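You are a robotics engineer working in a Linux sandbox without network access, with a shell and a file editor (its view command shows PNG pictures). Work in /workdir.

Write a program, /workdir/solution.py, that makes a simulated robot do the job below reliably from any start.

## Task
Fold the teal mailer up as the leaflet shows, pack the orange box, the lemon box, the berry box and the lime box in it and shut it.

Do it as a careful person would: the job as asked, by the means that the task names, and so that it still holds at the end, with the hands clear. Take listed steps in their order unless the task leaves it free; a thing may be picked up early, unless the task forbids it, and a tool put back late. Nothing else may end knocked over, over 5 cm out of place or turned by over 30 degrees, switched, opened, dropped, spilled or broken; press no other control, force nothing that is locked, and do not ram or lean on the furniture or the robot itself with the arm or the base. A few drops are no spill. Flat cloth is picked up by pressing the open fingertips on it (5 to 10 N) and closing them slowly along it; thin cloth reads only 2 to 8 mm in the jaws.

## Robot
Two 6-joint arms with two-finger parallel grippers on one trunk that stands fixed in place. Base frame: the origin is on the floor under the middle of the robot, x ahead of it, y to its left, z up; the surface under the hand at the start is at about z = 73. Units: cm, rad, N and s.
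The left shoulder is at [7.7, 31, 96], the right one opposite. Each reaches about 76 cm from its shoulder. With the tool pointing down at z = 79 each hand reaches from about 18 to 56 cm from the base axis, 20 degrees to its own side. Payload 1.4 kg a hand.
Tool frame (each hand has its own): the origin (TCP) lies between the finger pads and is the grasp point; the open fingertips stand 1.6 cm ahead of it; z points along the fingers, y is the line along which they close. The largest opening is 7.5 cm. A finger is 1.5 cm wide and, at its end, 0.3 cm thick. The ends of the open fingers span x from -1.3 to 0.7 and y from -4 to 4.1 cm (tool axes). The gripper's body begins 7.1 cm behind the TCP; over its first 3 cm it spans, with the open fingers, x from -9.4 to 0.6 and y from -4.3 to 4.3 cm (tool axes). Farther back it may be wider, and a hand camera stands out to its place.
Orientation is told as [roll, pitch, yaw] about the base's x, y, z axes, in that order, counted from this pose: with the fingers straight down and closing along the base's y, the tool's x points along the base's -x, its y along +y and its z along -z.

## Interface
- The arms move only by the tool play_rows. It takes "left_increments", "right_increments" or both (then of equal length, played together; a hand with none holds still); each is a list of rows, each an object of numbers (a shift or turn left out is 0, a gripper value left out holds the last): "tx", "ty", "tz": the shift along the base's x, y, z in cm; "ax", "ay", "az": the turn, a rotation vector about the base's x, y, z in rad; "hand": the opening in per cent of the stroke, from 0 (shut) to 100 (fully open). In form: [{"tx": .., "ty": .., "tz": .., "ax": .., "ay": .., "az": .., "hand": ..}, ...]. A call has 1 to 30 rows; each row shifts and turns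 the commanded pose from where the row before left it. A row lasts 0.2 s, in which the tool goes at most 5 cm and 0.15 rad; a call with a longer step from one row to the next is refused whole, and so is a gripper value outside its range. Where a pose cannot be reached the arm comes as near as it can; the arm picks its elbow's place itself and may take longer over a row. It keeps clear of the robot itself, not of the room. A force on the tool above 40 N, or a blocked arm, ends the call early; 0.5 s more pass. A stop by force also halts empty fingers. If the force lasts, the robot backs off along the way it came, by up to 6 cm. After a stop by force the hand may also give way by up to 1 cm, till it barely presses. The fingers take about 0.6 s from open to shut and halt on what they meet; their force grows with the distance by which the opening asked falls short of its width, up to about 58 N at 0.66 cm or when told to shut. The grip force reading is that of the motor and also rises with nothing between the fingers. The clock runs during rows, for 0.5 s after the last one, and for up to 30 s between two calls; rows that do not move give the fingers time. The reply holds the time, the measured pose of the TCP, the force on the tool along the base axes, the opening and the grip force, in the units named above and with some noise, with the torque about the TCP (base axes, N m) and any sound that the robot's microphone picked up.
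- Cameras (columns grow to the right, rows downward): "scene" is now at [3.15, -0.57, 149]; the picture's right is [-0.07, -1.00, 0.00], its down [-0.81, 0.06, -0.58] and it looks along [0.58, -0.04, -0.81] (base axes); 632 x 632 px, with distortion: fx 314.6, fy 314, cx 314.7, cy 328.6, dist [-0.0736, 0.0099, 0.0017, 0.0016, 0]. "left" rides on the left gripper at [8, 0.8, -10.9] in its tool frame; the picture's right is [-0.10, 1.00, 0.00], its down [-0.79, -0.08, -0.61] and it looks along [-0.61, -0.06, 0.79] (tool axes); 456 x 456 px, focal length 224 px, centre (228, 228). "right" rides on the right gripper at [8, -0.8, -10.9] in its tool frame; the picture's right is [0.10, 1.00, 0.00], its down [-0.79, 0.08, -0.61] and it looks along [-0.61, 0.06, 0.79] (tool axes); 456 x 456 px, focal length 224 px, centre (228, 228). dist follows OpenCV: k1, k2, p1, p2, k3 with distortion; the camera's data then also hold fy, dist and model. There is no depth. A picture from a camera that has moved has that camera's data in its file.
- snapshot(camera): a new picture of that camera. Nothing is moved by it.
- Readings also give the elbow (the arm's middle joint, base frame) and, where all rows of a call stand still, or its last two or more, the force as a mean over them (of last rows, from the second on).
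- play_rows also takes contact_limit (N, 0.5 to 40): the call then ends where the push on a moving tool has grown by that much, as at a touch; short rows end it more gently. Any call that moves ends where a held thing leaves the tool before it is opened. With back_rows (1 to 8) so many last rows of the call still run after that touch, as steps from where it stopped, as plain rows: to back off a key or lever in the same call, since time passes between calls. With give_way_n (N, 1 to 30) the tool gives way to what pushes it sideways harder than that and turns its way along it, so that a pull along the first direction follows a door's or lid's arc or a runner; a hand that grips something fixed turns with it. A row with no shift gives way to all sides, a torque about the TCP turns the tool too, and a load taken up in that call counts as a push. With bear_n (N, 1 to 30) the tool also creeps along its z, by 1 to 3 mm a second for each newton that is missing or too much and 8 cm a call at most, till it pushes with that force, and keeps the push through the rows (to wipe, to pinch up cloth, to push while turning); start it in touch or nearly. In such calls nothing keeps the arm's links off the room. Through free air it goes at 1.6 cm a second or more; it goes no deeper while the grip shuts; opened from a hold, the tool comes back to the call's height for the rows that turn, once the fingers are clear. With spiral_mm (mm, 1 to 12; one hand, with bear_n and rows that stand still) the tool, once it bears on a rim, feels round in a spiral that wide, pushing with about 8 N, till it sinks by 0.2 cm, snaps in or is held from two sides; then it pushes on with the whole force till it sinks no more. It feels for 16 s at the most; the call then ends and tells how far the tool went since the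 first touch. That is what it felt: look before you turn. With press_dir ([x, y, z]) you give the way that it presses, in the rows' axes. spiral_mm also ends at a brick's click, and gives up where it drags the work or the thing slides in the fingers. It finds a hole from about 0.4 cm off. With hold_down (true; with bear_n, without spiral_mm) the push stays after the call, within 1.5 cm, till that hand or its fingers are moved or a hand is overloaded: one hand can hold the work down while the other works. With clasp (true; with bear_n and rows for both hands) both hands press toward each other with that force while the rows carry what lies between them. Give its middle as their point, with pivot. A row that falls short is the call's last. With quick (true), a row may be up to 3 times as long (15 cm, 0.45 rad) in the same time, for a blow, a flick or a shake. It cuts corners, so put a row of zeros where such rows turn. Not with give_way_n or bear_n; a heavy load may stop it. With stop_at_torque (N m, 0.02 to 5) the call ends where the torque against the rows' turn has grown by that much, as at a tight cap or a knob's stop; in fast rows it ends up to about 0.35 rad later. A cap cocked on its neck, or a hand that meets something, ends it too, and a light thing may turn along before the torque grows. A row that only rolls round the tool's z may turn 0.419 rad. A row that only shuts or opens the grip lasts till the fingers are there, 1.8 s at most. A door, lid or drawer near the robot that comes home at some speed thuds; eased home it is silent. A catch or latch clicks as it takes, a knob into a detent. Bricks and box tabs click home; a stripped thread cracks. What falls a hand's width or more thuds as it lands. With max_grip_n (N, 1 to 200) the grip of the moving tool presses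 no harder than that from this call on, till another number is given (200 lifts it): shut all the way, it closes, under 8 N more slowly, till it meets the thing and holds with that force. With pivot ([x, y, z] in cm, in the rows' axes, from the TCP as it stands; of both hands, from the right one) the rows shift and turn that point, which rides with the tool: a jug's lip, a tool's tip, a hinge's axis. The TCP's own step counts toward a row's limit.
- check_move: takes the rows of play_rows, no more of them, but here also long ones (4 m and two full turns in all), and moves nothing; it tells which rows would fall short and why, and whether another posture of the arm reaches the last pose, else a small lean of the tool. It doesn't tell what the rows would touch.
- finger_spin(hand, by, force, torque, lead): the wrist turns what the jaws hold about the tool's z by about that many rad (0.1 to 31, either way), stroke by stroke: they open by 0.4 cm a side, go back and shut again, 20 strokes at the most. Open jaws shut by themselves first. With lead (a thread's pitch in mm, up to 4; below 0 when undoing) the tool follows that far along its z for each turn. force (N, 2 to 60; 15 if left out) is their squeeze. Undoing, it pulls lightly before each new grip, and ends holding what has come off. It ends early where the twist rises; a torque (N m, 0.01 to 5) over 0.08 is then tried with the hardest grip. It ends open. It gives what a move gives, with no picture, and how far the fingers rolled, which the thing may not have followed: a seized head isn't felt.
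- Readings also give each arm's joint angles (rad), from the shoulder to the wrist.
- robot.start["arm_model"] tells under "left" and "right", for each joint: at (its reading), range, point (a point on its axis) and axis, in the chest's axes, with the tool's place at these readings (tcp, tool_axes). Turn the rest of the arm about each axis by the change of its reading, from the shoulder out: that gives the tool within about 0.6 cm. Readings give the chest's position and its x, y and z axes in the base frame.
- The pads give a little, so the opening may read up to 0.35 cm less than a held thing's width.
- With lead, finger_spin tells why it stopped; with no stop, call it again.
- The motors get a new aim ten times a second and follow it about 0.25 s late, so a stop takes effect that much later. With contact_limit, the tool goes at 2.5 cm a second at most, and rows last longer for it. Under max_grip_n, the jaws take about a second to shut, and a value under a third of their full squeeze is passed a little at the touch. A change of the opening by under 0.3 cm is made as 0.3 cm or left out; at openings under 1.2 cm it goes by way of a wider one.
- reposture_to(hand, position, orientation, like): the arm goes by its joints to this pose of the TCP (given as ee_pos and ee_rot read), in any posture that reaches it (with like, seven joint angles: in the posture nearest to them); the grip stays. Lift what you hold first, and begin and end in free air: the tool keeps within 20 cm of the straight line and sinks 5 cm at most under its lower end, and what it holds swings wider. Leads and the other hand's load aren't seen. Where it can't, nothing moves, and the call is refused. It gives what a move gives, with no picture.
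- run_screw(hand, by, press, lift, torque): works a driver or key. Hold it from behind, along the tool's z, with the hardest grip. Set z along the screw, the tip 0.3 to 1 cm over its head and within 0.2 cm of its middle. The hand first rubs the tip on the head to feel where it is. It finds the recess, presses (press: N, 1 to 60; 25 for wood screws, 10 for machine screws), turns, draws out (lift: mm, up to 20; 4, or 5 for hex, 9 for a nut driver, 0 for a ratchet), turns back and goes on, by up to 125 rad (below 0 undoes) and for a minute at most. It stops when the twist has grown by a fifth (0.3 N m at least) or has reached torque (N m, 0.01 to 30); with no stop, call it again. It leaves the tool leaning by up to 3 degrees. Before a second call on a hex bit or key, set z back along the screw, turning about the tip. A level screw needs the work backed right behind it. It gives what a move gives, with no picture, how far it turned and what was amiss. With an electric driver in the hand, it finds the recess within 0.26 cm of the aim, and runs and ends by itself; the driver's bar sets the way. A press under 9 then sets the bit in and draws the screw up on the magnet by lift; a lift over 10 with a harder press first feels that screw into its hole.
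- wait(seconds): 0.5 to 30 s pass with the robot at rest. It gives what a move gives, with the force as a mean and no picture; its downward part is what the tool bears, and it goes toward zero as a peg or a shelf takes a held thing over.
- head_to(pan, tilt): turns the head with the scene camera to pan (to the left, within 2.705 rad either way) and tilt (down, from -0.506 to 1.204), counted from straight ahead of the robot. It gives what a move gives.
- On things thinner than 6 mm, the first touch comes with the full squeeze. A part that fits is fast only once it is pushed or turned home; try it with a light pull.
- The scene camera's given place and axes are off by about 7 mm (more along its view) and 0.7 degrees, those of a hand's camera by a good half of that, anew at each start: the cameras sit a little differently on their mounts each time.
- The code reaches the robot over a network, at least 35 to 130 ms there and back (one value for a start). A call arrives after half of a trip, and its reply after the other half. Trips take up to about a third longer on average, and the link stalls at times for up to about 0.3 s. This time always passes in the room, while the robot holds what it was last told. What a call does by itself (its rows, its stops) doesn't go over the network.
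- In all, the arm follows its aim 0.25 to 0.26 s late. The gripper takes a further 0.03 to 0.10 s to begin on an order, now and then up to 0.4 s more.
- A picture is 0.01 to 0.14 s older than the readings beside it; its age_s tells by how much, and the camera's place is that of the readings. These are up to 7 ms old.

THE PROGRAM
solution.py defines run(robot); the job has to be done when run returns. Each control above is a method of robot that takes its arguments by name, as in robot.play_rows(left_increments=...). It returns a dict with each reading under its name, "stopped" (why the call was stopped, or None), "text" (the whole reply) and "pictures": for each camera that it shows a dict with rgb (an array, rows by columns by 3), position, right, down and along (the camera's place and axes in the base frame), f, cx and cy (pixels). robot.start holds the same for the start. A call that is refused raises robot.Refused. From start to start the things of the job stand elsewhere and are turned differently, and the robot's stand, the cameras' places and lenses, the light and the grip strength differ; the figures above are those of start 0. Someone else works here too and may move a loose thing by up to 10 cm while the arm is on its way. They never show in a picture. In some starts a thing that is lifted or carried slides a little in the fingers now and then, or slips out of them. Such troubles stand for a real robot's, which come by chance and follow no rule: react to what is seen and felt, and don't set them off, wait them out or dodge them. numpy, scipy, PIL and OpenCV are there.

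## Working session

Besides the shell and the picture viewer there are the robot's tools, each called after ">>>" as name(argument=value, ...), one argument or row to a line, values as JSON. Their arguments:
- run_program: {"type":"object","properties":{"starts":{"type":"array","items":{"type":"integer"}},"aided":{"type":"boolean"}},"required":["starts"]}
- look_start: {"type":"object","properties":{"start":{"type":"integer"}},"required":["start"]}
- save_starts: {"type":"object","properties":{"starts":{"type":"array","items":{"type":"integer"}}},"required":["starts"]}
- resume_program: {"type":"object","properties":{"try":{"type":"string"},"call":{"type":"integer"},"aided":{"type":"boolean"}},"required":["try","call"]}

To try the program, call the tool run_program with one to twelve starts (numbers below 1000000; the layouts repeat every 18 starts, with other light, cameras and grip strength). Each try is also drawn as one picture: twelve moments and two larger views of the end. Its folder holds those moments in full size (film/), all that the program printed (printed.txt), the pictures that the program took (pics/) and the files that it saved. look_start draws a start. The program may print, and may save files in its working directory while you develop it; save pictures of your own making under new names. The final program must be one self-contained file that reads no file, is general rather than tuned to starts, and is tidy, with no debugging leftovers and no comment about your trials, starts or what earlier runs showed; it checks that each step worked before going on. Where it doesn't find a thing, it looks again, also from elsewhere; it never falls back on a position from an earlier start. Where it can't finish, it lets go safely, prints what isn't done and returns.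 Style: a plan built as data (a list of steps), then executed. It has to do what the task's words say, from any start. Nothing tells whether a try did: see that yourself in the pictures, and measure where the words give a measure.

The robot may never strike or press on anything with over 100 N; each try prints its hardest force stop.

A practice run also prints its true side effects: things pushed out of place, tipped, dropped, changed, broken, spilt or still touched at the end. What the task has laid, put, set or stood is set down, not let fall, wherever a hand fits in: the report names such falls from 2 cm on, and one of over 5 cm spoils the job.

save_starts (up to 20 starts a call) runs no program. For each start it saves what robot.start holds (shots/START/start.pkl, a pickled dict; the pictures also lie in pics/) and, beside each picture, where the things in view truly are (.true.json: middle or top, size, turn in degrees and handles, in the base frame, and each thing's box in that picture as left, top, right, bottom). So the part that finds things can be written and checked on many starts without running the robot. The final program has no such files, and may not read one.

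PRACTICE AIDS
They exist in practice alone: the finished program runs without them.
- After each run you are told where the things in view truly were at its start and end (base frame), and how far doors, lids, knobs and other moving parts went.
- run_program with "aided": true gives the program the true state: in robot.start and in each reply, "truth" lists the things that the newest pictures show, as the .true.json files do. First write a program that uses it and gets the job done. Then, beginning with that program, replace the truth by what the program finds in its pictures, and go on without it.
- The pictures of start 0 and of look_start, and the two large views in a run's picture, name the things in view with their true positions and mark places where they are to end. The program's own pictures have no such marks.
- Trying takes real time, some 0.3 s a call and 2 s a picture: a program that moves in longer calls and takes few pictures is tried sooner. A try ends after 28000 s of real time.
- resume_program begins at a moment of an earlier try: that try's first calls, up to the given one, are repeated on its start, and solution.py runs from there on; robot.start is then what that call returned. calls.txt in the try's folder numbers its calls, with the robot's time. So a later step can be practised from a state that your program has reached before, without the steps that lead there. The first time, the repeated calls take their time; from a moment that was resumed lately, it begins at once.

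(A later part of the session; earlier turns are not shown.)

View /tmp/g.png

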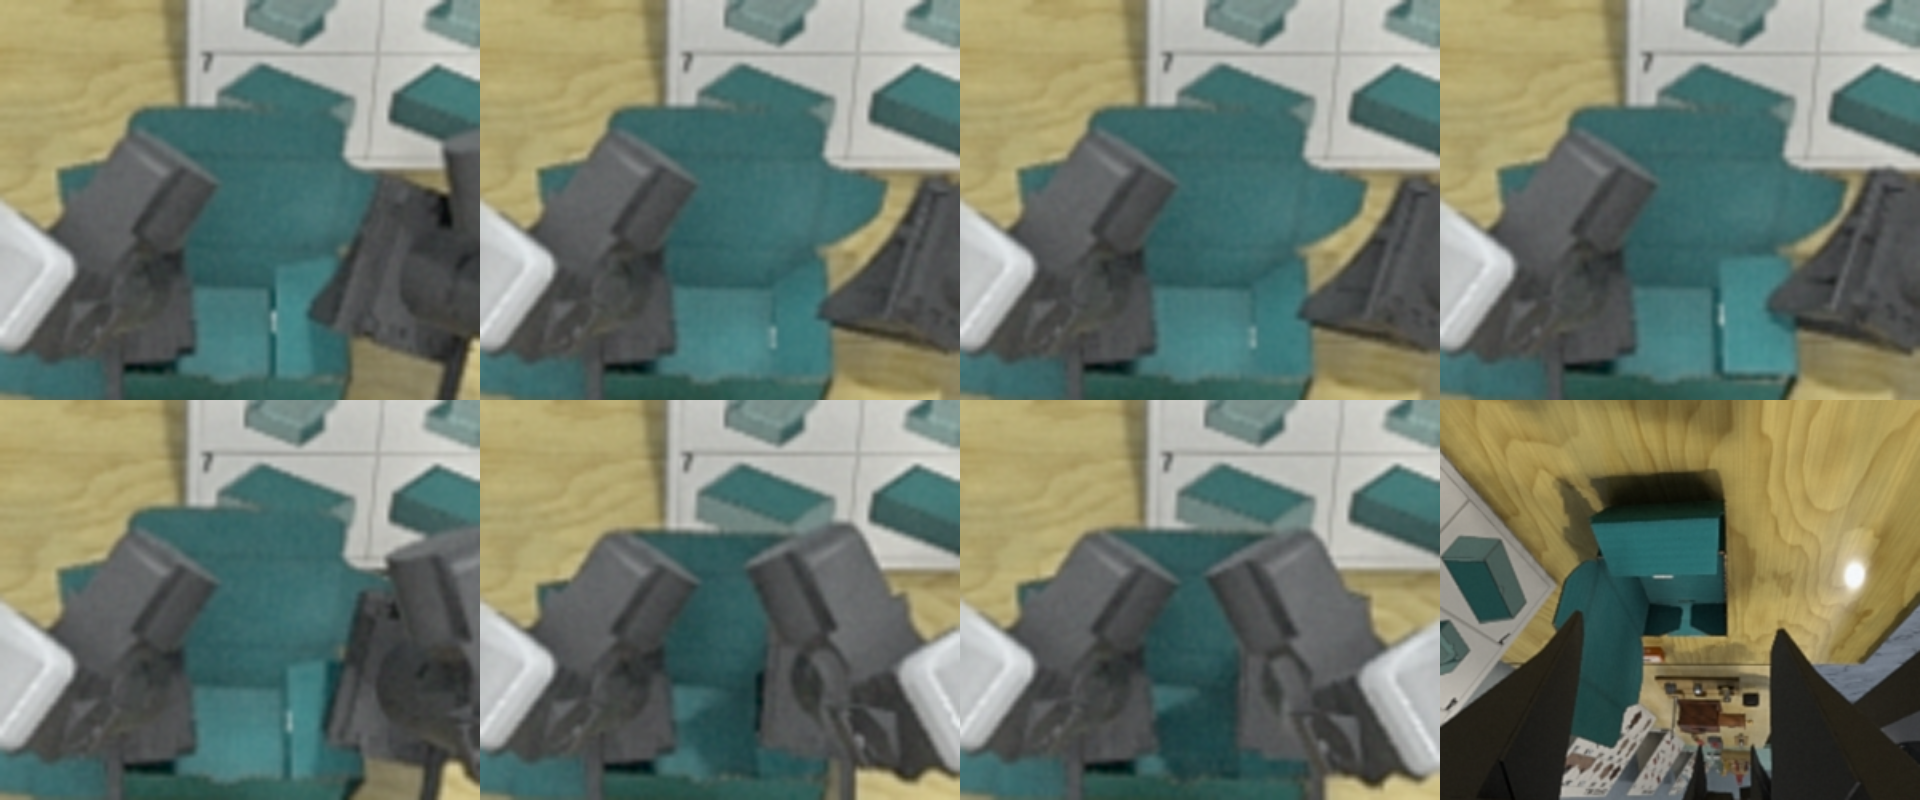

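```bash
cd /workdir; wc -l src/*.py; cat src/e_job.py
```

```text
   195 src/a_geom.py
   162 src/b_vision.py
   149 src/b_wstate.py
   143 src/b_xboxes.py
   355 src/c_robot.py
    53 src/d_cal.py
    90 src/d_watch.py
   540 src/e_job.py
   232 src/f_pack.py
   137 src/g_plan.py
  2056 total


# ---------------------------------------------------------------- poses at the mailer

OTHER = {"left": "right", "right": "left"}
EAR_STANDS = 74                         # least angle of an ear that a side can be rolled over
FOLLOW = 0.8                            # share of the fingers' way that a blank dragged by them goes
GAP = 7.8                               # between the open fingertips

# Where a hand holds the card down: spot (u, v), stance, opening, force.
ON_FLOOR_FRONT = ((6, -2), (0, 38, 5, 90), 0, 15)
ON_FLOOR_BACK = ((6, 1.5), (0, 35, 12, 90), 0, 15)
ON_FLOOR_MIDDLE = ((1, 0), (0, 38, 12, 90), 0, 15)
ON_FLOOR_INSIDE = ((3.3, 0), (-90, 34, 16, 180), 0, 14)
ON_SIDE_FLAP = ((17.3, 0), (0, 38, 0, 90), STROKE, 22)

# Ways of a fingertip along a panel's outer face: crease angle, u, v, clearance, stance.
UNDER_LID = [(0, 8.6, 14.5, 0, -90, 0, 55, 180), (8, 7.8, 14.5, 0.3, -90, 0, 57, 180), (20, 6.5, 14.5, 0.9, -90, 0, 60, 180),
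             (50, 5.5, 14, 1.0, -90, -5, 60, 180), (78, 5.3, 13.5, 0.4, -90, -8, 57, 180), (95, 5.3, 13, 0.3, -90, -5, 53, 180)]
BEHIND_BACK = [(62, 5, 11, 1.2, -90, -14, 60, 180), (90, 5, 11, 0.4, -90, -5, 55, 180),
               (105, 5, 11, 0.3, -90, -3, 51, 180), (125, 5, 11, 0.2, -90, 0, 45, 180), (151, 5, 11, 0.1, -90, 10, 35, 180)]
BEHIND_FRONT = [(15, 5, -8.8, 1.05, 0, 40, 31, 90), (35, 5, -8.9, 0.65, 0, 40, 35, 90), (55, 5, -8.9, 0.15, 0, 38, 36, 90),
                (95, 5, -8.9, 0.1, 0, 35, 25, 90), (130, 5, -8.6, 0.1, 0, 35, 18, 90), (159, 5, -8.6, 0.1, 0, 35, 15, 90)]
BEHIND_EAR = {
    "back": [(-22, 11.6, 5.8, 0.5, 187, -31, 8, -90), (0, 11.6, 5.8, 0.4, 187, -31, 8, -90),
             (25, 11.6, 6.15, 0.4, 187, -31, -8, -90), (60, 11.4, 6.4, 0.3, 187, -29, -27, -90),
             (90, 11.3, 6.35, 0.3, 187, -27, -31, -90), (138, 11.3, 6.3, 0.4, 187, -24, -31, -90)],
    "front": [(-22, 11.6, -5.8, 0.5, 187, -24, 22, 90), (0, 11.6, -5.8, 0.4, 187, -24, 22, 90),
              (25, 11.5, -6.15, 0.4, 187, -24, 18, 90), (60, 11.2, -6.3, 0.3, 187, -24, 10, 90),
              (90, 10.9, -6.1, 0.3, 187, -24, 5, 90), (143, 10.9, -6.0, 0.4, 187, -24, 0, 90)]}
BEHIND_WALL = {"front": [(angle, 6, -8.6, 0.3, 0, 35, 25, 90) for angle in (40, 94)],
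               "back": [(angle, 5.5, 8.9, 0.3, -90, -5, 55, 180) for angle in (55, 94)]}

# Rolling a side over: outer wall's angle, inner wall's angle to it, way along the inner wall, clearance,
# pitch, lean, and room between the second finger and the outer wall (jaws shut where it is below 0).
# The finger bears close to the rim at first; farther out, only the inner wall's crease would give.
ROLL = [(3, 22, 1.9, 0.5, 0, 50, -9), (20, 30, 1.7, 0.35, 0, 50, -9), (50, 32, 1.4, 0.3, 8, 54, -9),
        (86, 32, 1.2, 0.2, 22, 48, -9), (87, 33, 1.2, 0.2, 24, 46, 1.3), (91, 65, 1.3, 0.1, 32, 38, 0.9),
        (91, 105, 1.7, 0.1, 38, 18, 0.3), (90, 125, 3.0, 0.1, 38, 3, 0), (90, 150, 3.9, 0.05, 38, 0, 0)]
ROUND_OUTER = [(0, 12, -1, 0.6, -90, 10, 55, 180), (45, 12, -1, 0.2, -90, 22, 50, 180), (70, 12.2, -1, 0.1, -90, 30, 40, 180),
               (90, 12.3, -1, 0.1, -90, 36, 28, 180)]

# Leading the tuck flap in: lid's angle, flap's angle, way along the flap, lean, force.
TUCK_IN = [(53, 72, 3, 5, 0.8), (53, 83, 3, 10, 1.3), (53, 95, 3.1, 17, 1.6), (53, 110, 3.2, 25, 1.7), (53, 126, 3.3, 32, 1.7),
           (58, 126, 3.3, 32, 1.7), (63, 124, 3.2, 32, 1.6), (68, 120, 2.9, 32, 1.5), (73, 114, 2.5, 32, 1.3)]


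def stays(angle):
    """The angle that a crease springs back to from this one."""
    return 0.6 * (angle - 15)


def outside(mailer, side, panel, u, v, clear):
    """A point off a panel's outer face and the direction into that face, as the hand on that side sees them."""
    rot, shift = mailer.frames()[panel]
    mirror = np.array([SIDES[side], 1, 1])
    point = mailer.local(rot @ (np.array([u, v, -clear]) * mirror) + shift)
    return point * mirror, rot[:, 2] @ mailer.axes * mirror


def arc(mailer, side, panel, keys, first, last, stiffness=0.0, gap=0):
    """Poses of a fingertip that follows a panel from one crease angle to another.

    It leans on the panel as hard as a crease of that stiffness (N cm per degree) pushes back.
    """
    keys, poses, (_, crease, axis, _) = np.array(keys, float), [], PANELS[panel]
    for angle in np.linspace(first, last, 2 + int(abs(last - first) / 5)):
        u, v, clear, *stance = (np.interp(angle, keys[:, 0], column) for column in keys.T[1:])
        point, inward = outside(mailer.but({panel: angle}), side, panel, u, v, clear)
        point[2] = max(point[2], 0.3)
        lever = np.linalg.norm(np.cross([SIDES[side] * u, v, 0] - crease, axis))
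        push = stiffness * max(angle - max(mailer[panel], stays(angle)), 0) / lever
        poses.append(Stance(mailer, side, *stance).at(point, push * inward, abs(gap), 0.8, -gap / 2))
    return poses


def roll_pose(mailer, side, outer, fold, along, clear, pitch, lean, room):
    """One finger on the inner side wall; the other one, once the jaws are open, outside the outer wall."""
    rim = np.clip(fold - 30, 3, 98)
    folded = mailer.but({f"{side} outer": outer, f"{side} rim": rim, f"{side} inner": fold - rim})
    point, inward = outside(folded, side, f"{side} inner", 13.76 + along, -1.0, clear)
    point[2] = max(point[2], 0.3)
    gap = 0 if room < 0 else (SIDE_U + 0.1 + room - point[0]) / np.cos(np.radians(lean))
    push = inward * min(3 / along, 0.3 + outer / 120 + rim / 20)
    return Stance(mailer, side, -90, pitch, lean, 180).at(point, push, gap, 0.7, -gap / 2)


def half_rolled(mailer, side):
    return mailer[f"{side} rim"] + mailer[f"{side} inner"] > 65 and not stands(mailer, side)


def carried(pose, panel, first, last):
    """A pose that goes along with a panel from one shape of the mailer to another."""
    (rot0, shift0), (rot, shift) = first.frames()[panel], last.frames()[panel]
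    return Pose(rot @ rot0.T @ (pose.tip - shift0) + shift, rot @ rot0.T @ pose.axes, opening=pose.opening, pace=pose.pace)


def flap_grip(mailer, side, panel, opening=0, pitch=45):
    """The jaws on both faces of a wing, or of the tuck flap."""
    upright = mailer.but({"back": 90, "lid": 0, panel: 0})
    u, height, pitch = (4.8, 16.66, 41) if panel == "tuck" else (LID_U + 2.1, 10.6, pitch)
    return carried(Stance(upright, side, 0, pitch).at([u, HALF_V, height], opening=opening), panel, upright, mailer)


def ear_grip(mailer, front, ear, spot=(2.2, -8.2, 0), opening=None):
    """The pads on both faces of the right front ear; spot holds the way from its crease, v, and the way off its plane."""
    panel, (along, v, off) = "right front ear", spot
    upright, folded = mailer.but({"front": 0, panel: 90}), mailer.but({"front": front, panel: ear})
    axes = Stance(upright, "right", -90, min(8 + 0.75 * front, 57)).axes
    pose = Pose(upright.place([EAR_U - off, v, along + CARD / 2]) + axes @ [0.3, 0, 1], axes, opening=opening, pace=0.6)
    return carried(pose, panel, upright, folded)


def straddle(mailer, side, panel, spot, stance, clear=0.1, least=0.0, force=0.0):
    """One finger at a spot on the outer face of a wing or the tuck flap, the other one on the lid."""
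    stance = Stance(mailer, side, *stance)
    if panel != "tuck":
        stance.corner = -stance.corner
    point, inward = outside(mailer, side, panel, *spot, clear)
    rot, shift = mailer.frames()["lid"]
    gap = ((shift - stance.origin - stance.frame @ point) @ rot[:, 2] - 0.1) / (stance.across @ rot[:, 2])
    gap = max(gap, least)
    return stance.at(point, force * inward, gap, 0.7, -gap / 2)


def over_wing(mailer, side, wing, lid, clear=0.15, least=0.0, force=0.0):
    folded, stance = mailer.but({f"{side} wing": wing, "lid": lid}), (20, 42, np.clip(1.25 * lid, 10, 52), 90)
    return straddle(folded, side, f"{side} wing", (LID_U + 2.7, 17.2), stance, clear, least, force)


def over_tuck(mailer, lid, tuck, along, lean, force, clear=0.1):
    folded = mailer.but({"lid": lid, "tuck": tuck})
    return straddle(folded, "right", "tuck", (1.5, 19.47 + along), (0, 45, lean, 90), clear, 4.3 * (lid < 53), force)


def on_lid(mailer, lid, u, force=0.0):
    point, inward = outside(mailer.but({"lid": lid}), "left", "lid", u, 17.4, 0.15)
    return Stance(mailer, "left", 0, 51).at(point, force * inward, 0, 0.6)


def on_side_wall(mailer, side, opening=0):
    return Stance(mailer, side, -90, 43).at([EAR_U, -1.8, 3.4], opening=opening)


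def on_front_wall(mailer, side, opening=0):
    point, _ = outside(mailer, side, "front", 5, -8.4, 0)
    return Stance(mailer, side, 0, 45, 90 - mailer["front"], 90).at(point, opening=opening)


def box_grip(box, pitch):
    """The jaws across a box, the camera toward its x."""
    hand = box.axes @ tool_axes(0, pitch)
    return Pose(box.bottom + box.axes @ [0.4, 0, 0.8] - 0.55 * np.clip(pitch / 10, -1, 1) * hand[:, 0], hand)


# ---------------------------------------------------------------- folding

class Folder(Watcher):
    """Slides the mailer about and folds its creases."""

    def approach(self, paths, **options):
        """Swing hands to the first poses of their paths, go on to the last, and see that the mailer is still there."""
        held = bool(self.touching)
        self.rig.move_both({side: [path[0].swung()] for side, path in paths.items()}, **options)
        self.touching |= set(paths)
        self.rig.move_both({side: path[1:] for side, path in paths.items()})
        self.rig.settle(*paths)
        if not held:
            self.confirm()

    def withdraw(self, *sides, opening=None):
        """Ease off, back the hands out along their fingers and take them to their lookouts."""
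        goals = {side: self.rig.arms[side].goal for side in sides}
        self.rig.move_both({side: [goal.shifted(0, opening=opening)] * (3 if opening else 1)
                            + [goal.shifted(0.4 * UP), goal.shifted(0.4 * UP).backed(3), goal.shifted(2.5 * UP).backed(8)]
                            for side, goal in goals.items()})
        self.touching -= set(sides)
        self.look_out(*sides)

    @contextmanager
    def holding(self, side, spot, stance, opening, force):
        """Keep the card down with one hand."""
        stance, spot = Stance(self.mailer, side, *stance), np.r_[spot, 0.15]
        self.approach({side: [stance.at(spot + 3 * UP, opening=opening).backed(8), stance.at(spot + UP)]})
        self.rig.move(side, stance.at(spot, -2 * UP, pace=0.4), stance.at(spot, -force * UP))
        self.holder = side
        yield
        self.withdraw(side)

    def pinch(self, side, grip, force):
        """Shut the jaws on both faces of a wall or a flap."""
        self.approach({side: [grip.backed(6), grip]})
        self.rig.move(side, *[grip.shifted(0, opening=0)] * 6, max_grip_n=force)

    @contextmanager
    def gripping(self, side):
        """Hold the mailer by a latched side wall."""
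        self.pinch(side, on_side_wall(self.mailer, side, 3.2), 15)
        self.holder = side
        yield
        self.withdraw(side, opening=3)

    def stroke(self, ways, force=8):
        """Press shut fingertips on something flat and draw it along; ways holds points and axes for each hand."""
        ways = {side: [Pose(point - (0.55 * axes[:, 0] if axes[2, 0] < -0.1 else 0), axes, opening=0) for point in points]
                for side, (points, axes) in ways.items()}
        self.approach({side: [way[0].shifted(7 * UP, opening=0), way[0].shifted(UP)] for side, way in ways.items()})
        self.rig.move_together({side: (
            [way[0].shifted(0, -2 * UP, pace=0.4), way[0].shifted(0, -force * UP)],
            [b.shifted(0, force * (0.44 * unit(b.tip - a.tip) - UP), pace=1.0) for a, b in zip(way, way[1:])],
            [way[-1].shifted(0, -force * UP), way[-1], way[-1].shifted(7 * UP)]) for side, way in ways.items()})
        self.touching.clear()

    def tow(self, place):
        """Take the mailer by its front wall and draw it to a place."""
        mailer, arms = self.mailer, self.rig.arms
        goal = mailer.but({key: place[key] for key in PLACE})
        side = max(SIDES, key=lambda side: (arms[side].reaches([on_front_wall(mailer, side)]), not half_rolled(mailer, side),
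                                            SIDES[side] * wrap(mailer["yaw"] - goal["yaw"])))
        self.pinch(side, on_front_wall(mailer, side, 3.2), 20)
        self.rig.move(side, on_front_wall(goal, side).shifted(0, pace=0.7))
        self.rig.settle(side)
        self.withdraw(side, opening=3)
        return goal

    def nudge(self, place):
        """Slide the blank one stroke toward a place; it follows the fingers only in part."""
        mailer, goal, ways = self.mailer, next_stop(self.mailer, place), {}
        centre = mailer.place(CENTRE)
        swing, shift = wrap(goal["yaw"] - mailer["yaw"]), goal.place(CENTRE) - centre
        if mailer["back"] > 10:
            spots = {side: np.array([16.8 * sign, 0, 0.15]) for side, sign in SIDES.items()}
        elif np.linalg.norm(shift) > 4:
            side = "left" if (centre + shift / 2)[1] > 0 else "right"
            near = mailer.local([34, -6 * SIDES[side], TABLE_Z] - shift) - CENTRE
            spots = {side: CENTRE + near * [1, 1, 0] * min(1, 5 / np.linalg.norm(near))}
        else:
            across = about(UP, -90 - mailer["yaw"] - swing / FOLLOW / 2)[:, 0]
            spots = {side: CENTRE + min(11, on_card(sign * across) - 1.5) * sign * across for side, sign in SIDES.items()}
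        for side, spot in spots.items():
            way = [centre + t * shift + about(UP, t * swing) @ (mailer.place(spot) - centre) for t in np.linspace(0, 1 / FOLLOW, 7)]
            ways[side] = way, self.rig.arms[side].easy_axes(way) if mailer["back"] < 10 else Stance(mailer, side, 0, 38).axes
        self.stroke(ways)
        return goal

    def slide(self, name):
        """Take the mailer nearer to one of its working places; gives where it should have come to."""
        goal = (self.tow if self.mailer["front"] > 65 else self.nudge)(self.table.places[name])
        return {key: goal[key] for key in PLACE}

    def lift_edge(self, sides, panel, crease, way, length, least=8, target=45):
        """Raise a flat panel's edge: one finger stands on the card, the other one carries the edge round it.

        crease is the point (u, v) of the crease to work at, way the direction (degrees) from there to the edge.
        """
        rig, first = self.rig, np.clip(self.mailer[panel], 0, 15)
        out, gap, press = about(UP, way)[:, 0], GAP - 0.8, 14
        behind = gap - length * np.cos(np.radians(first))
        anchor, rate = np.r_[crease, 0.1] - behind * out, length / (length + behind)

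        def pose(roll, gap, force, share=0.0, opening=None, lift=0.0, pace=2.0):
< truncated lines 274-290 >
...ange(first + 3, target + 1, 3.0), 3):
            path = []
            for angle in angles:
                roll = rate * (angle - first)
                gap = behind * np.cos(np.radians(roll)) + length * np.cos(np.radians(angle - roll))
                path.append(pose(roll, gap, min(press + roll, 21), 0, gap - 2.8))
            rig.move(side, *path, holding=True)
            if arm.opening < gap - 2.2:
                break
        rig.wait(4)
        if arm.opening > gap - 2.2:
            self.lifted.add(panel)
        roll = min(roll, rate * max(stays(target) - first, 0))
        rig.move(side, pose(roll, gap, press), pose(roll, GAP, 6, 0, STROKE), pose(roll, GAP, 3), pose(roll, GAP, 0, lift=0.5),
                 pose(roll, GAP, 0, lift=4), pose(0, GAP, 0, lift=6))
        self.touching.clear()

    def sweep(self, side, panel, keys, stiffness, dwell, entry, mailer=None, gap=0):
        """Push a panel past its place, let the crease set, and ease it back; entry lists offsets to come in by."""
        mailer, frame = mailer or self.mailer, Stance(self.mailer, side).frame
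        top = keys[-1][0]
        way = arc(mailer, side, panel, keys, max(keys[0][0], mailer[panel] - 20), top, stiffness, gap)
        self.approach({side: [way[0].shifted(frame @ offset, opening=gap) for offset in entry]})
        self.rig.move(side, *way)
        self.rig.wait(dwell)
        same_spot = [(key[0], *keys[-1][1:3], *key[3:]) for key in keys]
        way = arc(mailer, side, panel, same_spot, top, max(keys[0][0], stays(top) - 8), 0, gap)
        self.rig.move(side, *way, *(way[-1].shifted(frame @ offset) for offset in entry[::-1]))

    def raise_front(self):
        """Scoop the raised ear into the jaws and bring the front wall up by it; bend the ear back on the way."""
        rig, mailer, ear = self.rig, self.mailer, max(self.mailer["right front ear"], 40)
        self.lifted.discard("right front ear")
        edge = max(4.45 * np.sin(np.radians(mailer["right front ear"] - ear)), -1.1)
        scoop = [ear_grip(mailer, 0, ear, spot, 3.2) for spot in (
            (6.8, -7.4, edge), (4.7, -7.4, edge), (3.6, -7.8, max(edge, -0.2)), (2.2, -8.2, 1.2))]
        with self.holding("left", *ON_FLOOR_MIDDLE):
            self.approach({"right": [scoop[0].backed(5), scoop[0]]})
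            rig.move("right", *scoop[1:])
            rig.move("right", *[ear_grip(mailer, 0, ear, opening=0)] * 6, max_grip_n=12)
            rig.move("right", *(ear_grip(mailer, angle, np.interp(angle, (55, 100), (ear, -8))) for angle in np.linspace(0, 100, 14)[1:]))
            rig.wait(6)
            rig.move("right", *(ear_grip(mailer, *angles) for angles in ((88, -6), (78, 4))))
            self.withdraw("right", opening=3.4)

    def raise_back(self):
        """Slip a finger in under the raised wing and bring up the back wall by the lid."""
        rig, mailer, stance = self.rig, self.mailer, Stance(self.mailer, "right", -90, 0, 55, 180)
        with self.holding("left", *ON_FLOOR_FRONT):
            self.approach({"right": [stance.at([14.5, 14.5, 6], opening=0), stance.at([13.5, 14.5, 1])]})
            rig.move("right", stance.at([13.5, 14.5, 0.25], -UP, pace=0.4), stance.at([11, 14.5, 0.25], -UP, pace=0.6),
                     *arc(mailer, "right", "back", UNDER_LID, 0, 95, 0.15))
            rig.wait(2)
            rig.move("right", *arc(mailer, "right", "back", UNDER_LID, 95, 40))
        with self.holding("left", *ON_SIDE_FLAP):
            rig.move("right", *arc(mailer, "right", "back", UNDER_LID[:-1] + BEHIND_BACK[2:], 40, 151, 0.15))
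            rig.wait(10)
            way = arc(mailer, "right", "back", BEHIND_BACK, 151, 73)
            rig.move("right", *way, way[-1].shifted(mailer.axes @ [9, 0, 2]))
            self.look_out("right")

    def crease_back(self):
        with self.holding("left", *ON_SIDE_FLAP):
            self.sweep("right", "back", BEHIND_BACK, 0.15, 10, [(8.8, -0.3, 0.3), (4, 0.2, 0.2)])
            self.look_out("right")

    def crease_front(self):
        with self.holding("left", *ON_FLOOR_BACK):
            self.sweep("right", "front", BEHIND_FRONT, 0.15, 10, [(0, -1.4, 6), (0, -1.7, 0.1)], gap=4)
            self.look_out("right")

    def crease_ears(self, side):
        with self.holding(OTHER[side], *ON_FLOOR_INSIDE):
            for wall, out in (("back", 0.6), ("front", -1.0)):
                ear, entry = f"{side} {wall} ear", [(5.5, out, 6.5), (2.5, out, 1.5), (0, 0.7 * out, 0.2)]
                if self.mailer[ear] < EAR_STANDS:
                    self.sweep(side, ear, BEHIND_EAR[wall], 0.045, 7, entry, self.mailer.but({wall: 84}))
            self.look_out(side)

    def right_walls(self):
        """Push the front and back wall upright again where they lean outward."""
        with self.holding("left", *ON_SIDE_FLAP):
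            for wall, entry in (("back", [(9.5, 0, 3), (4, 0, 1)]), ("front", [(2, -3, 6), (0, -1.5, 0.5)])):
                self.sweep("right", wall, BEHIND_WALL[wall], 0.15, 3, entry)
                self.look_out("right")

    def take_flap(self, side, panel, **options):
        self.pinch(side, flap_grip(self.mailer, side, panel, 4, **options), 8)

    def flatten_wing(self):
        """Bend the raised wing back level with the lid, out of the side wall's way."""
        grips = [flap_grip(self.mailer.but({"right wing": angle, "back": back}), "right", "right wing", pitch=40)
                 for angle, back in ((0, 85), (-20, 88), (0, 86))]
        with self.holding("left", *ON_SIDE_FLAP):
            self.take_flap("right", "right wing", pitch=40)
            self.rig.move("right", *grips[:2])
            self.rig.wait(4)
            self.rig.move("right", grips[2])
            self.withdraw("right", opening=3)

    def knead_rim(self, side):
        """Pinch the top of an upright side wall aslant and press on it, so that both creases of its rim take the fold."""
        stance = Stance(self.mailer, side, -90, 26, 46, 180)

        def pinching(gap, opening, down=0):
            return stance.at([SIDE_U + 0.1, -1, 3.5], -down * UP, opening, 0.6, gap / 2)

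        self.rig.move(side, pinching(3.2, 3.2))
        self.rig.move(side, *[pinching(1.8, 0)] * 7, max_grip_n=16)
        self.rig.move(side, *[pinching(1.8, 0, 14)] * 8)
        self.rig.move(side, pinching(1.8, 0), *[pinching(3, 3)] * 3, max_grip_n=10)

    def roll_side(self, side):
        """Roll a side wall up and over the ears, till the jaws stand astride it."""
        rig, mailer = self.rig, self.mailer
        low, keys = Stance(mailer, side, -90, 0, 50, 180), ROLL
        self.lifted.discard(f"{side} inner")
        if half_rolled(mailer, side):
            way, keys = arc(mailer, side, f"{side} outer", ROUND_OUTER, mailer[f"{side} outer"] - 15, 90, 0.1, -3.3), ROLL[6:]
            self.approach({side: [way[0].backed(9), way[0].backed(4)]}, max_grip_n=10)
            rig.move(side, *way)
            self.knead_rim(side)
            rig.move(side, roll_pose(mailer, side, *keys[0]))
        else:
            self.approach({side: [low.at([21.5, -1, 6], opening=0), low.at([20.5, -1, 1])]}, max_grip_n=10)
            rig.move(side, low.at([20, -1, 0.3], -0.5 * UP, pace=0.4), low.at([17, -1, 0.3], -0.5 * UP, pace=0.6))
        for first, last in zip(keys, keys[1:]):
            between = [last] if first[-1] < 0 <= last[-1] else np.linspace(first, last, 6)[1:]
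            rig.move(side, *(roll_pose(mailer, side, *key) for key in between))

    def latch_side(self, side):
        """Roll a side over, squeeze it flat at its foot and rub it down till its tabs click into the floor."""
        rig, mailer, self.latching = self.rig, self.mailer, side
        stance, rubbed = Stance(mailer, side, -90, 38), side in self.rubbed

        def astride(height, down=0, opening=None, pace=0.3, inward=0.0):
            return stance.at([EAR_U - inward, 0.3, height], -down * UP, opening, pace)

        with self.holding(OTHER[side], *ON_FLOOR_INSIDE):
            if stands(mailer, side):
                self.rubbed.add(side)
                self.approach({side: [astride(5, opening=3.5).backed(6), astride(3, pace=2, inward=0.3)]})
            else:
                self.roll_side(side)
            rig.move(side, astride(0.2, 0, 2.6, 0.4, 0.75), astride(0.2, 3, None, 0.4, 0.75))
            height = np.clip(mailer.local(rig.arms[side].pose.tip)[2], -0.3, 0.6) + 0.65
            for grip in (7, 5.5, 8.5, 4.5):
                rig.move(side, astride(height, inward=0.75))
                rig.settle(side)
                rig.move(side, *[astride(height, -1, 0)] * 8, max_grip_n=26)
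                rig.move(side, *[astride(height, 0, 0)] * 6, max_grip_n=grip)
                with suppress(Trouble):
                    rig.move(side, *[astride(height, 21)] * 5)
                rig.move(side, astride(height - 0.5), *[astride(height - 0.5, opening=2.4, inward=0.6)] * 2)
                if rig.clicks:
                    break
            if rubbed:
                self.clicked.add(side)
            rig.move(side, astride(3, pace=1), astride(3).backed(7))
        self.touching.clear()

    def crease_wing(self, side):
        """Fold a wing in, first by its faces, then squeezed toward the lid."""
        rig, mailer, wing = self.rig, self.mailer, f"{side} wing"
        angle, lid, aside = mailer[wing], mailer["lid"], mailer.axes[:, 0] * 5 * SIDES[side] + UP
        with self.gripping(OTHER[side]):
            if angle < 45:
                self.take_flap(side, wing)
                rig.move(side, *(flap_grip(mailer.but({wing: angle}), side, wing) for angle in np.linspace(angle, 100, 8)[1:]))
                rig.wait(3)
                rig.move(side, *(flap_grip(mailer.but({wing: angle}), side, wing) for angle in (80, 60)))
                self.withdraw(side, opening=3)
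                angle = 55
            first, last = (over_wing(mailer, side, angle, lid, 0.9, 4.6) for angle in (angle - 5, 80))
            self.approach({side: [first.shifted(aside, opening=first.opening), first]}, max_grip_n=6)
            rig.move(side, *(over_wing(mailer, side, angle, lid, 0.1, 4.6 * (angle < 108), 1.6) for angle in np.linspace(angle, 150, 14)))
            rig.wait(7)
            rig.move(side, *(over_wing(mailer, side, angle, lid, 0.1, 4.6 * (angle < 108)) for angle in (130, 110, 95)), last, last.shifted(aside))
            self.look_out(side)

    def crease_tuck(self):
        rig, mailer = self.rig, self.mailer

        def grips(first, last):
            return [flap_grip(mailer.but({"lid": lid, "tuck": tuck}), "right", "tuck") for lid, tuck in np.linspace(first, last, 10)]

        with self.gripping("left"):
            self.take_flap("right", "tuck")
            rig.move("right", *grips((mailer["lid"], mailer["tuck"]), (-58, 130)))
            rig.wait(8)
            rig.move("right", *grips((-58, 130), (2, 70)))
            self.withdraw("right", opening=3)

    def lower_lid(self):
        """Keep both wings in and bring the lid down till they are between the side walls; then one hand presses it on."""
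        rig, mailer, lid = self.rig, self.mailer, self.mailer["lid"]
        aside = {side: mailer.axes[:, 0] * 5 * sign + UP for side, sign in SIDES.items()}
        first = {side: over_wing(mailer, side, 76, lid, 0.6, 4.4) for side in SIDES}
        self.approach({side: [pose.shifted(aside[side], opening=pose.opening), pose] for side, pose in first.items()})
        rig.move_both({side: [over_wing(mailer, side, 94, lid, 0.1, 4.4, 0.5),
                              *(over_wing(mailer, side, 94, angle, 0.1, 0, 0.5) for angle in np.linspace(lid, 58, 10)[1:])]
                       for side in SIDES})
        off = {side: over_wing(mailer, side, 84, 52, 0.6, 4) for side in SIDES}
        taking = on_lid(mailer, 44, 3.5)
        rig.move("left", off["left"], off["left"].shifted(aside["left"] + 2 * UP), taking.shifted(3 * UP, opening=0), taking,
                 on_lid(mailer, 57, 3.5, 0.7))
        rig.move("right", off["right"], off["right"].shifted(aside["right"]))
        rig.move("left", on_lid(mailer, 68, 3.5, 1))
        rig.wait(4)
        rig.move("left", on_lid(mailer, 48, 3.5), on_lid(mailer, 30, 3.5), on_lid(mailer, 30, 3.5).backed(6))
        self.touching.clear()

    def tuck_in(self):
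        """With one hand behind the mailer, bend the tuck flap back and lead it down behind the front wall."""
        rig, mailer = self.rig, self.mailer
        lid, stop = mailer["lid"], Stance(mailer, "left", -90, 0, 60, 180)
        behind = [stop.at([10, 7.5, 7], opening=0), stop.at([4, 7, 2.4]), stop.at([-2, 6.8, 2])]
        self.approach({"left": behind})
        rig.move("left", stop.at([-2, 5.7, 2], pace=0.5))
        first = over_tuck(mailer, lid, 68, 3, 5, 0, 0.6)
        self.approach({"right": [first.shifted(mailer.axes @ [5, 0, 6], opening=first.opening), first.shifted(3 * UP), first]})
        rig.move("right", *(over_tuck(mailer, angle, 70, 3, 5, 0.5) for angle in np.linspace(lid, 52, 5)))
        rig.follow("right", [over_tuck(mailer, *key) for key in TUCK_IN])
        taking = on_lid(mailer, 66, 4.5)
        rig.move("left", behind[-1], stop.at([0, 7.2, 6]), taking.shifted(4 * UP), taking, on_lid(mailer, 74, 4.5, 1.5))
        pose = over_tuck(mailer, 72, 103, 2.2, 32, 0)
        rig.move("right", pose.shifted(0, opening=pose.opening + 0.5))
        self.withdraw("right")
        self.press_on(74, 4.5)

    def press_on(self, lid, u):
        """Go on pressing the lid till it is shut."""
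        mailer = self.mailer
        self.rig.move("left", *(on_lid(mailer, max(angle, lid), u, force) for angle, force in ((76, 1.5), (83, 2), (90, 4), (90, 6))))
        self.rig.wait(5)
        self.rig.move("left", on_lid(mailer, 90, u), on_lid(mailer, 90, u).shifted(7 * UP))
        self.touching.clear()

    def press_lid(self):
        mailer = self.mailer
        first = on_lid(mailer, mailer["lid"] - 8, 0)
        self.approach({"left": [first.shifted(6 * UP, opening=0), first]})
        self.press_on(mailer["lid"], 0)


def on_card(direction):
    """How far the flat blank reaches from its middle in a direction."""
    outlines = [outline[:, :2].astype(np.float32) for *_, outline in PANELS.values()]
    for reach in np.arange(5, 14, 0.5):
        point = tuple((CENTRE + reach * direction)[:2])
        if max(cv2.pointPolygonTest(outline, point, True) for outline in outlines) < -0.4:
            break
    return reach


def next_stop(mailer, final):
    """Where one stroke is to take the blank: toward its place first, then round."""
    swing, shift = np.clip(wrap(final["yaw"] - mailer["yaw"]), -35, 35), final.place(CENTRE) - mailer.place(CENTRE)
    if np.linalg.norm(shift) > 4 and mailer["back"] < 10:
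        swing, shift = 0, shift * min(1, 10 / np.linalg.norm(shift))
    turned = mailer.but({"yaw": mailer["yaw"] + swing})
    x, y, _ = turned.origin + mailer.place(CENTRE) + shift - turned.place(CENTRE)
    return turned.but({"x": x, "y": y})
```

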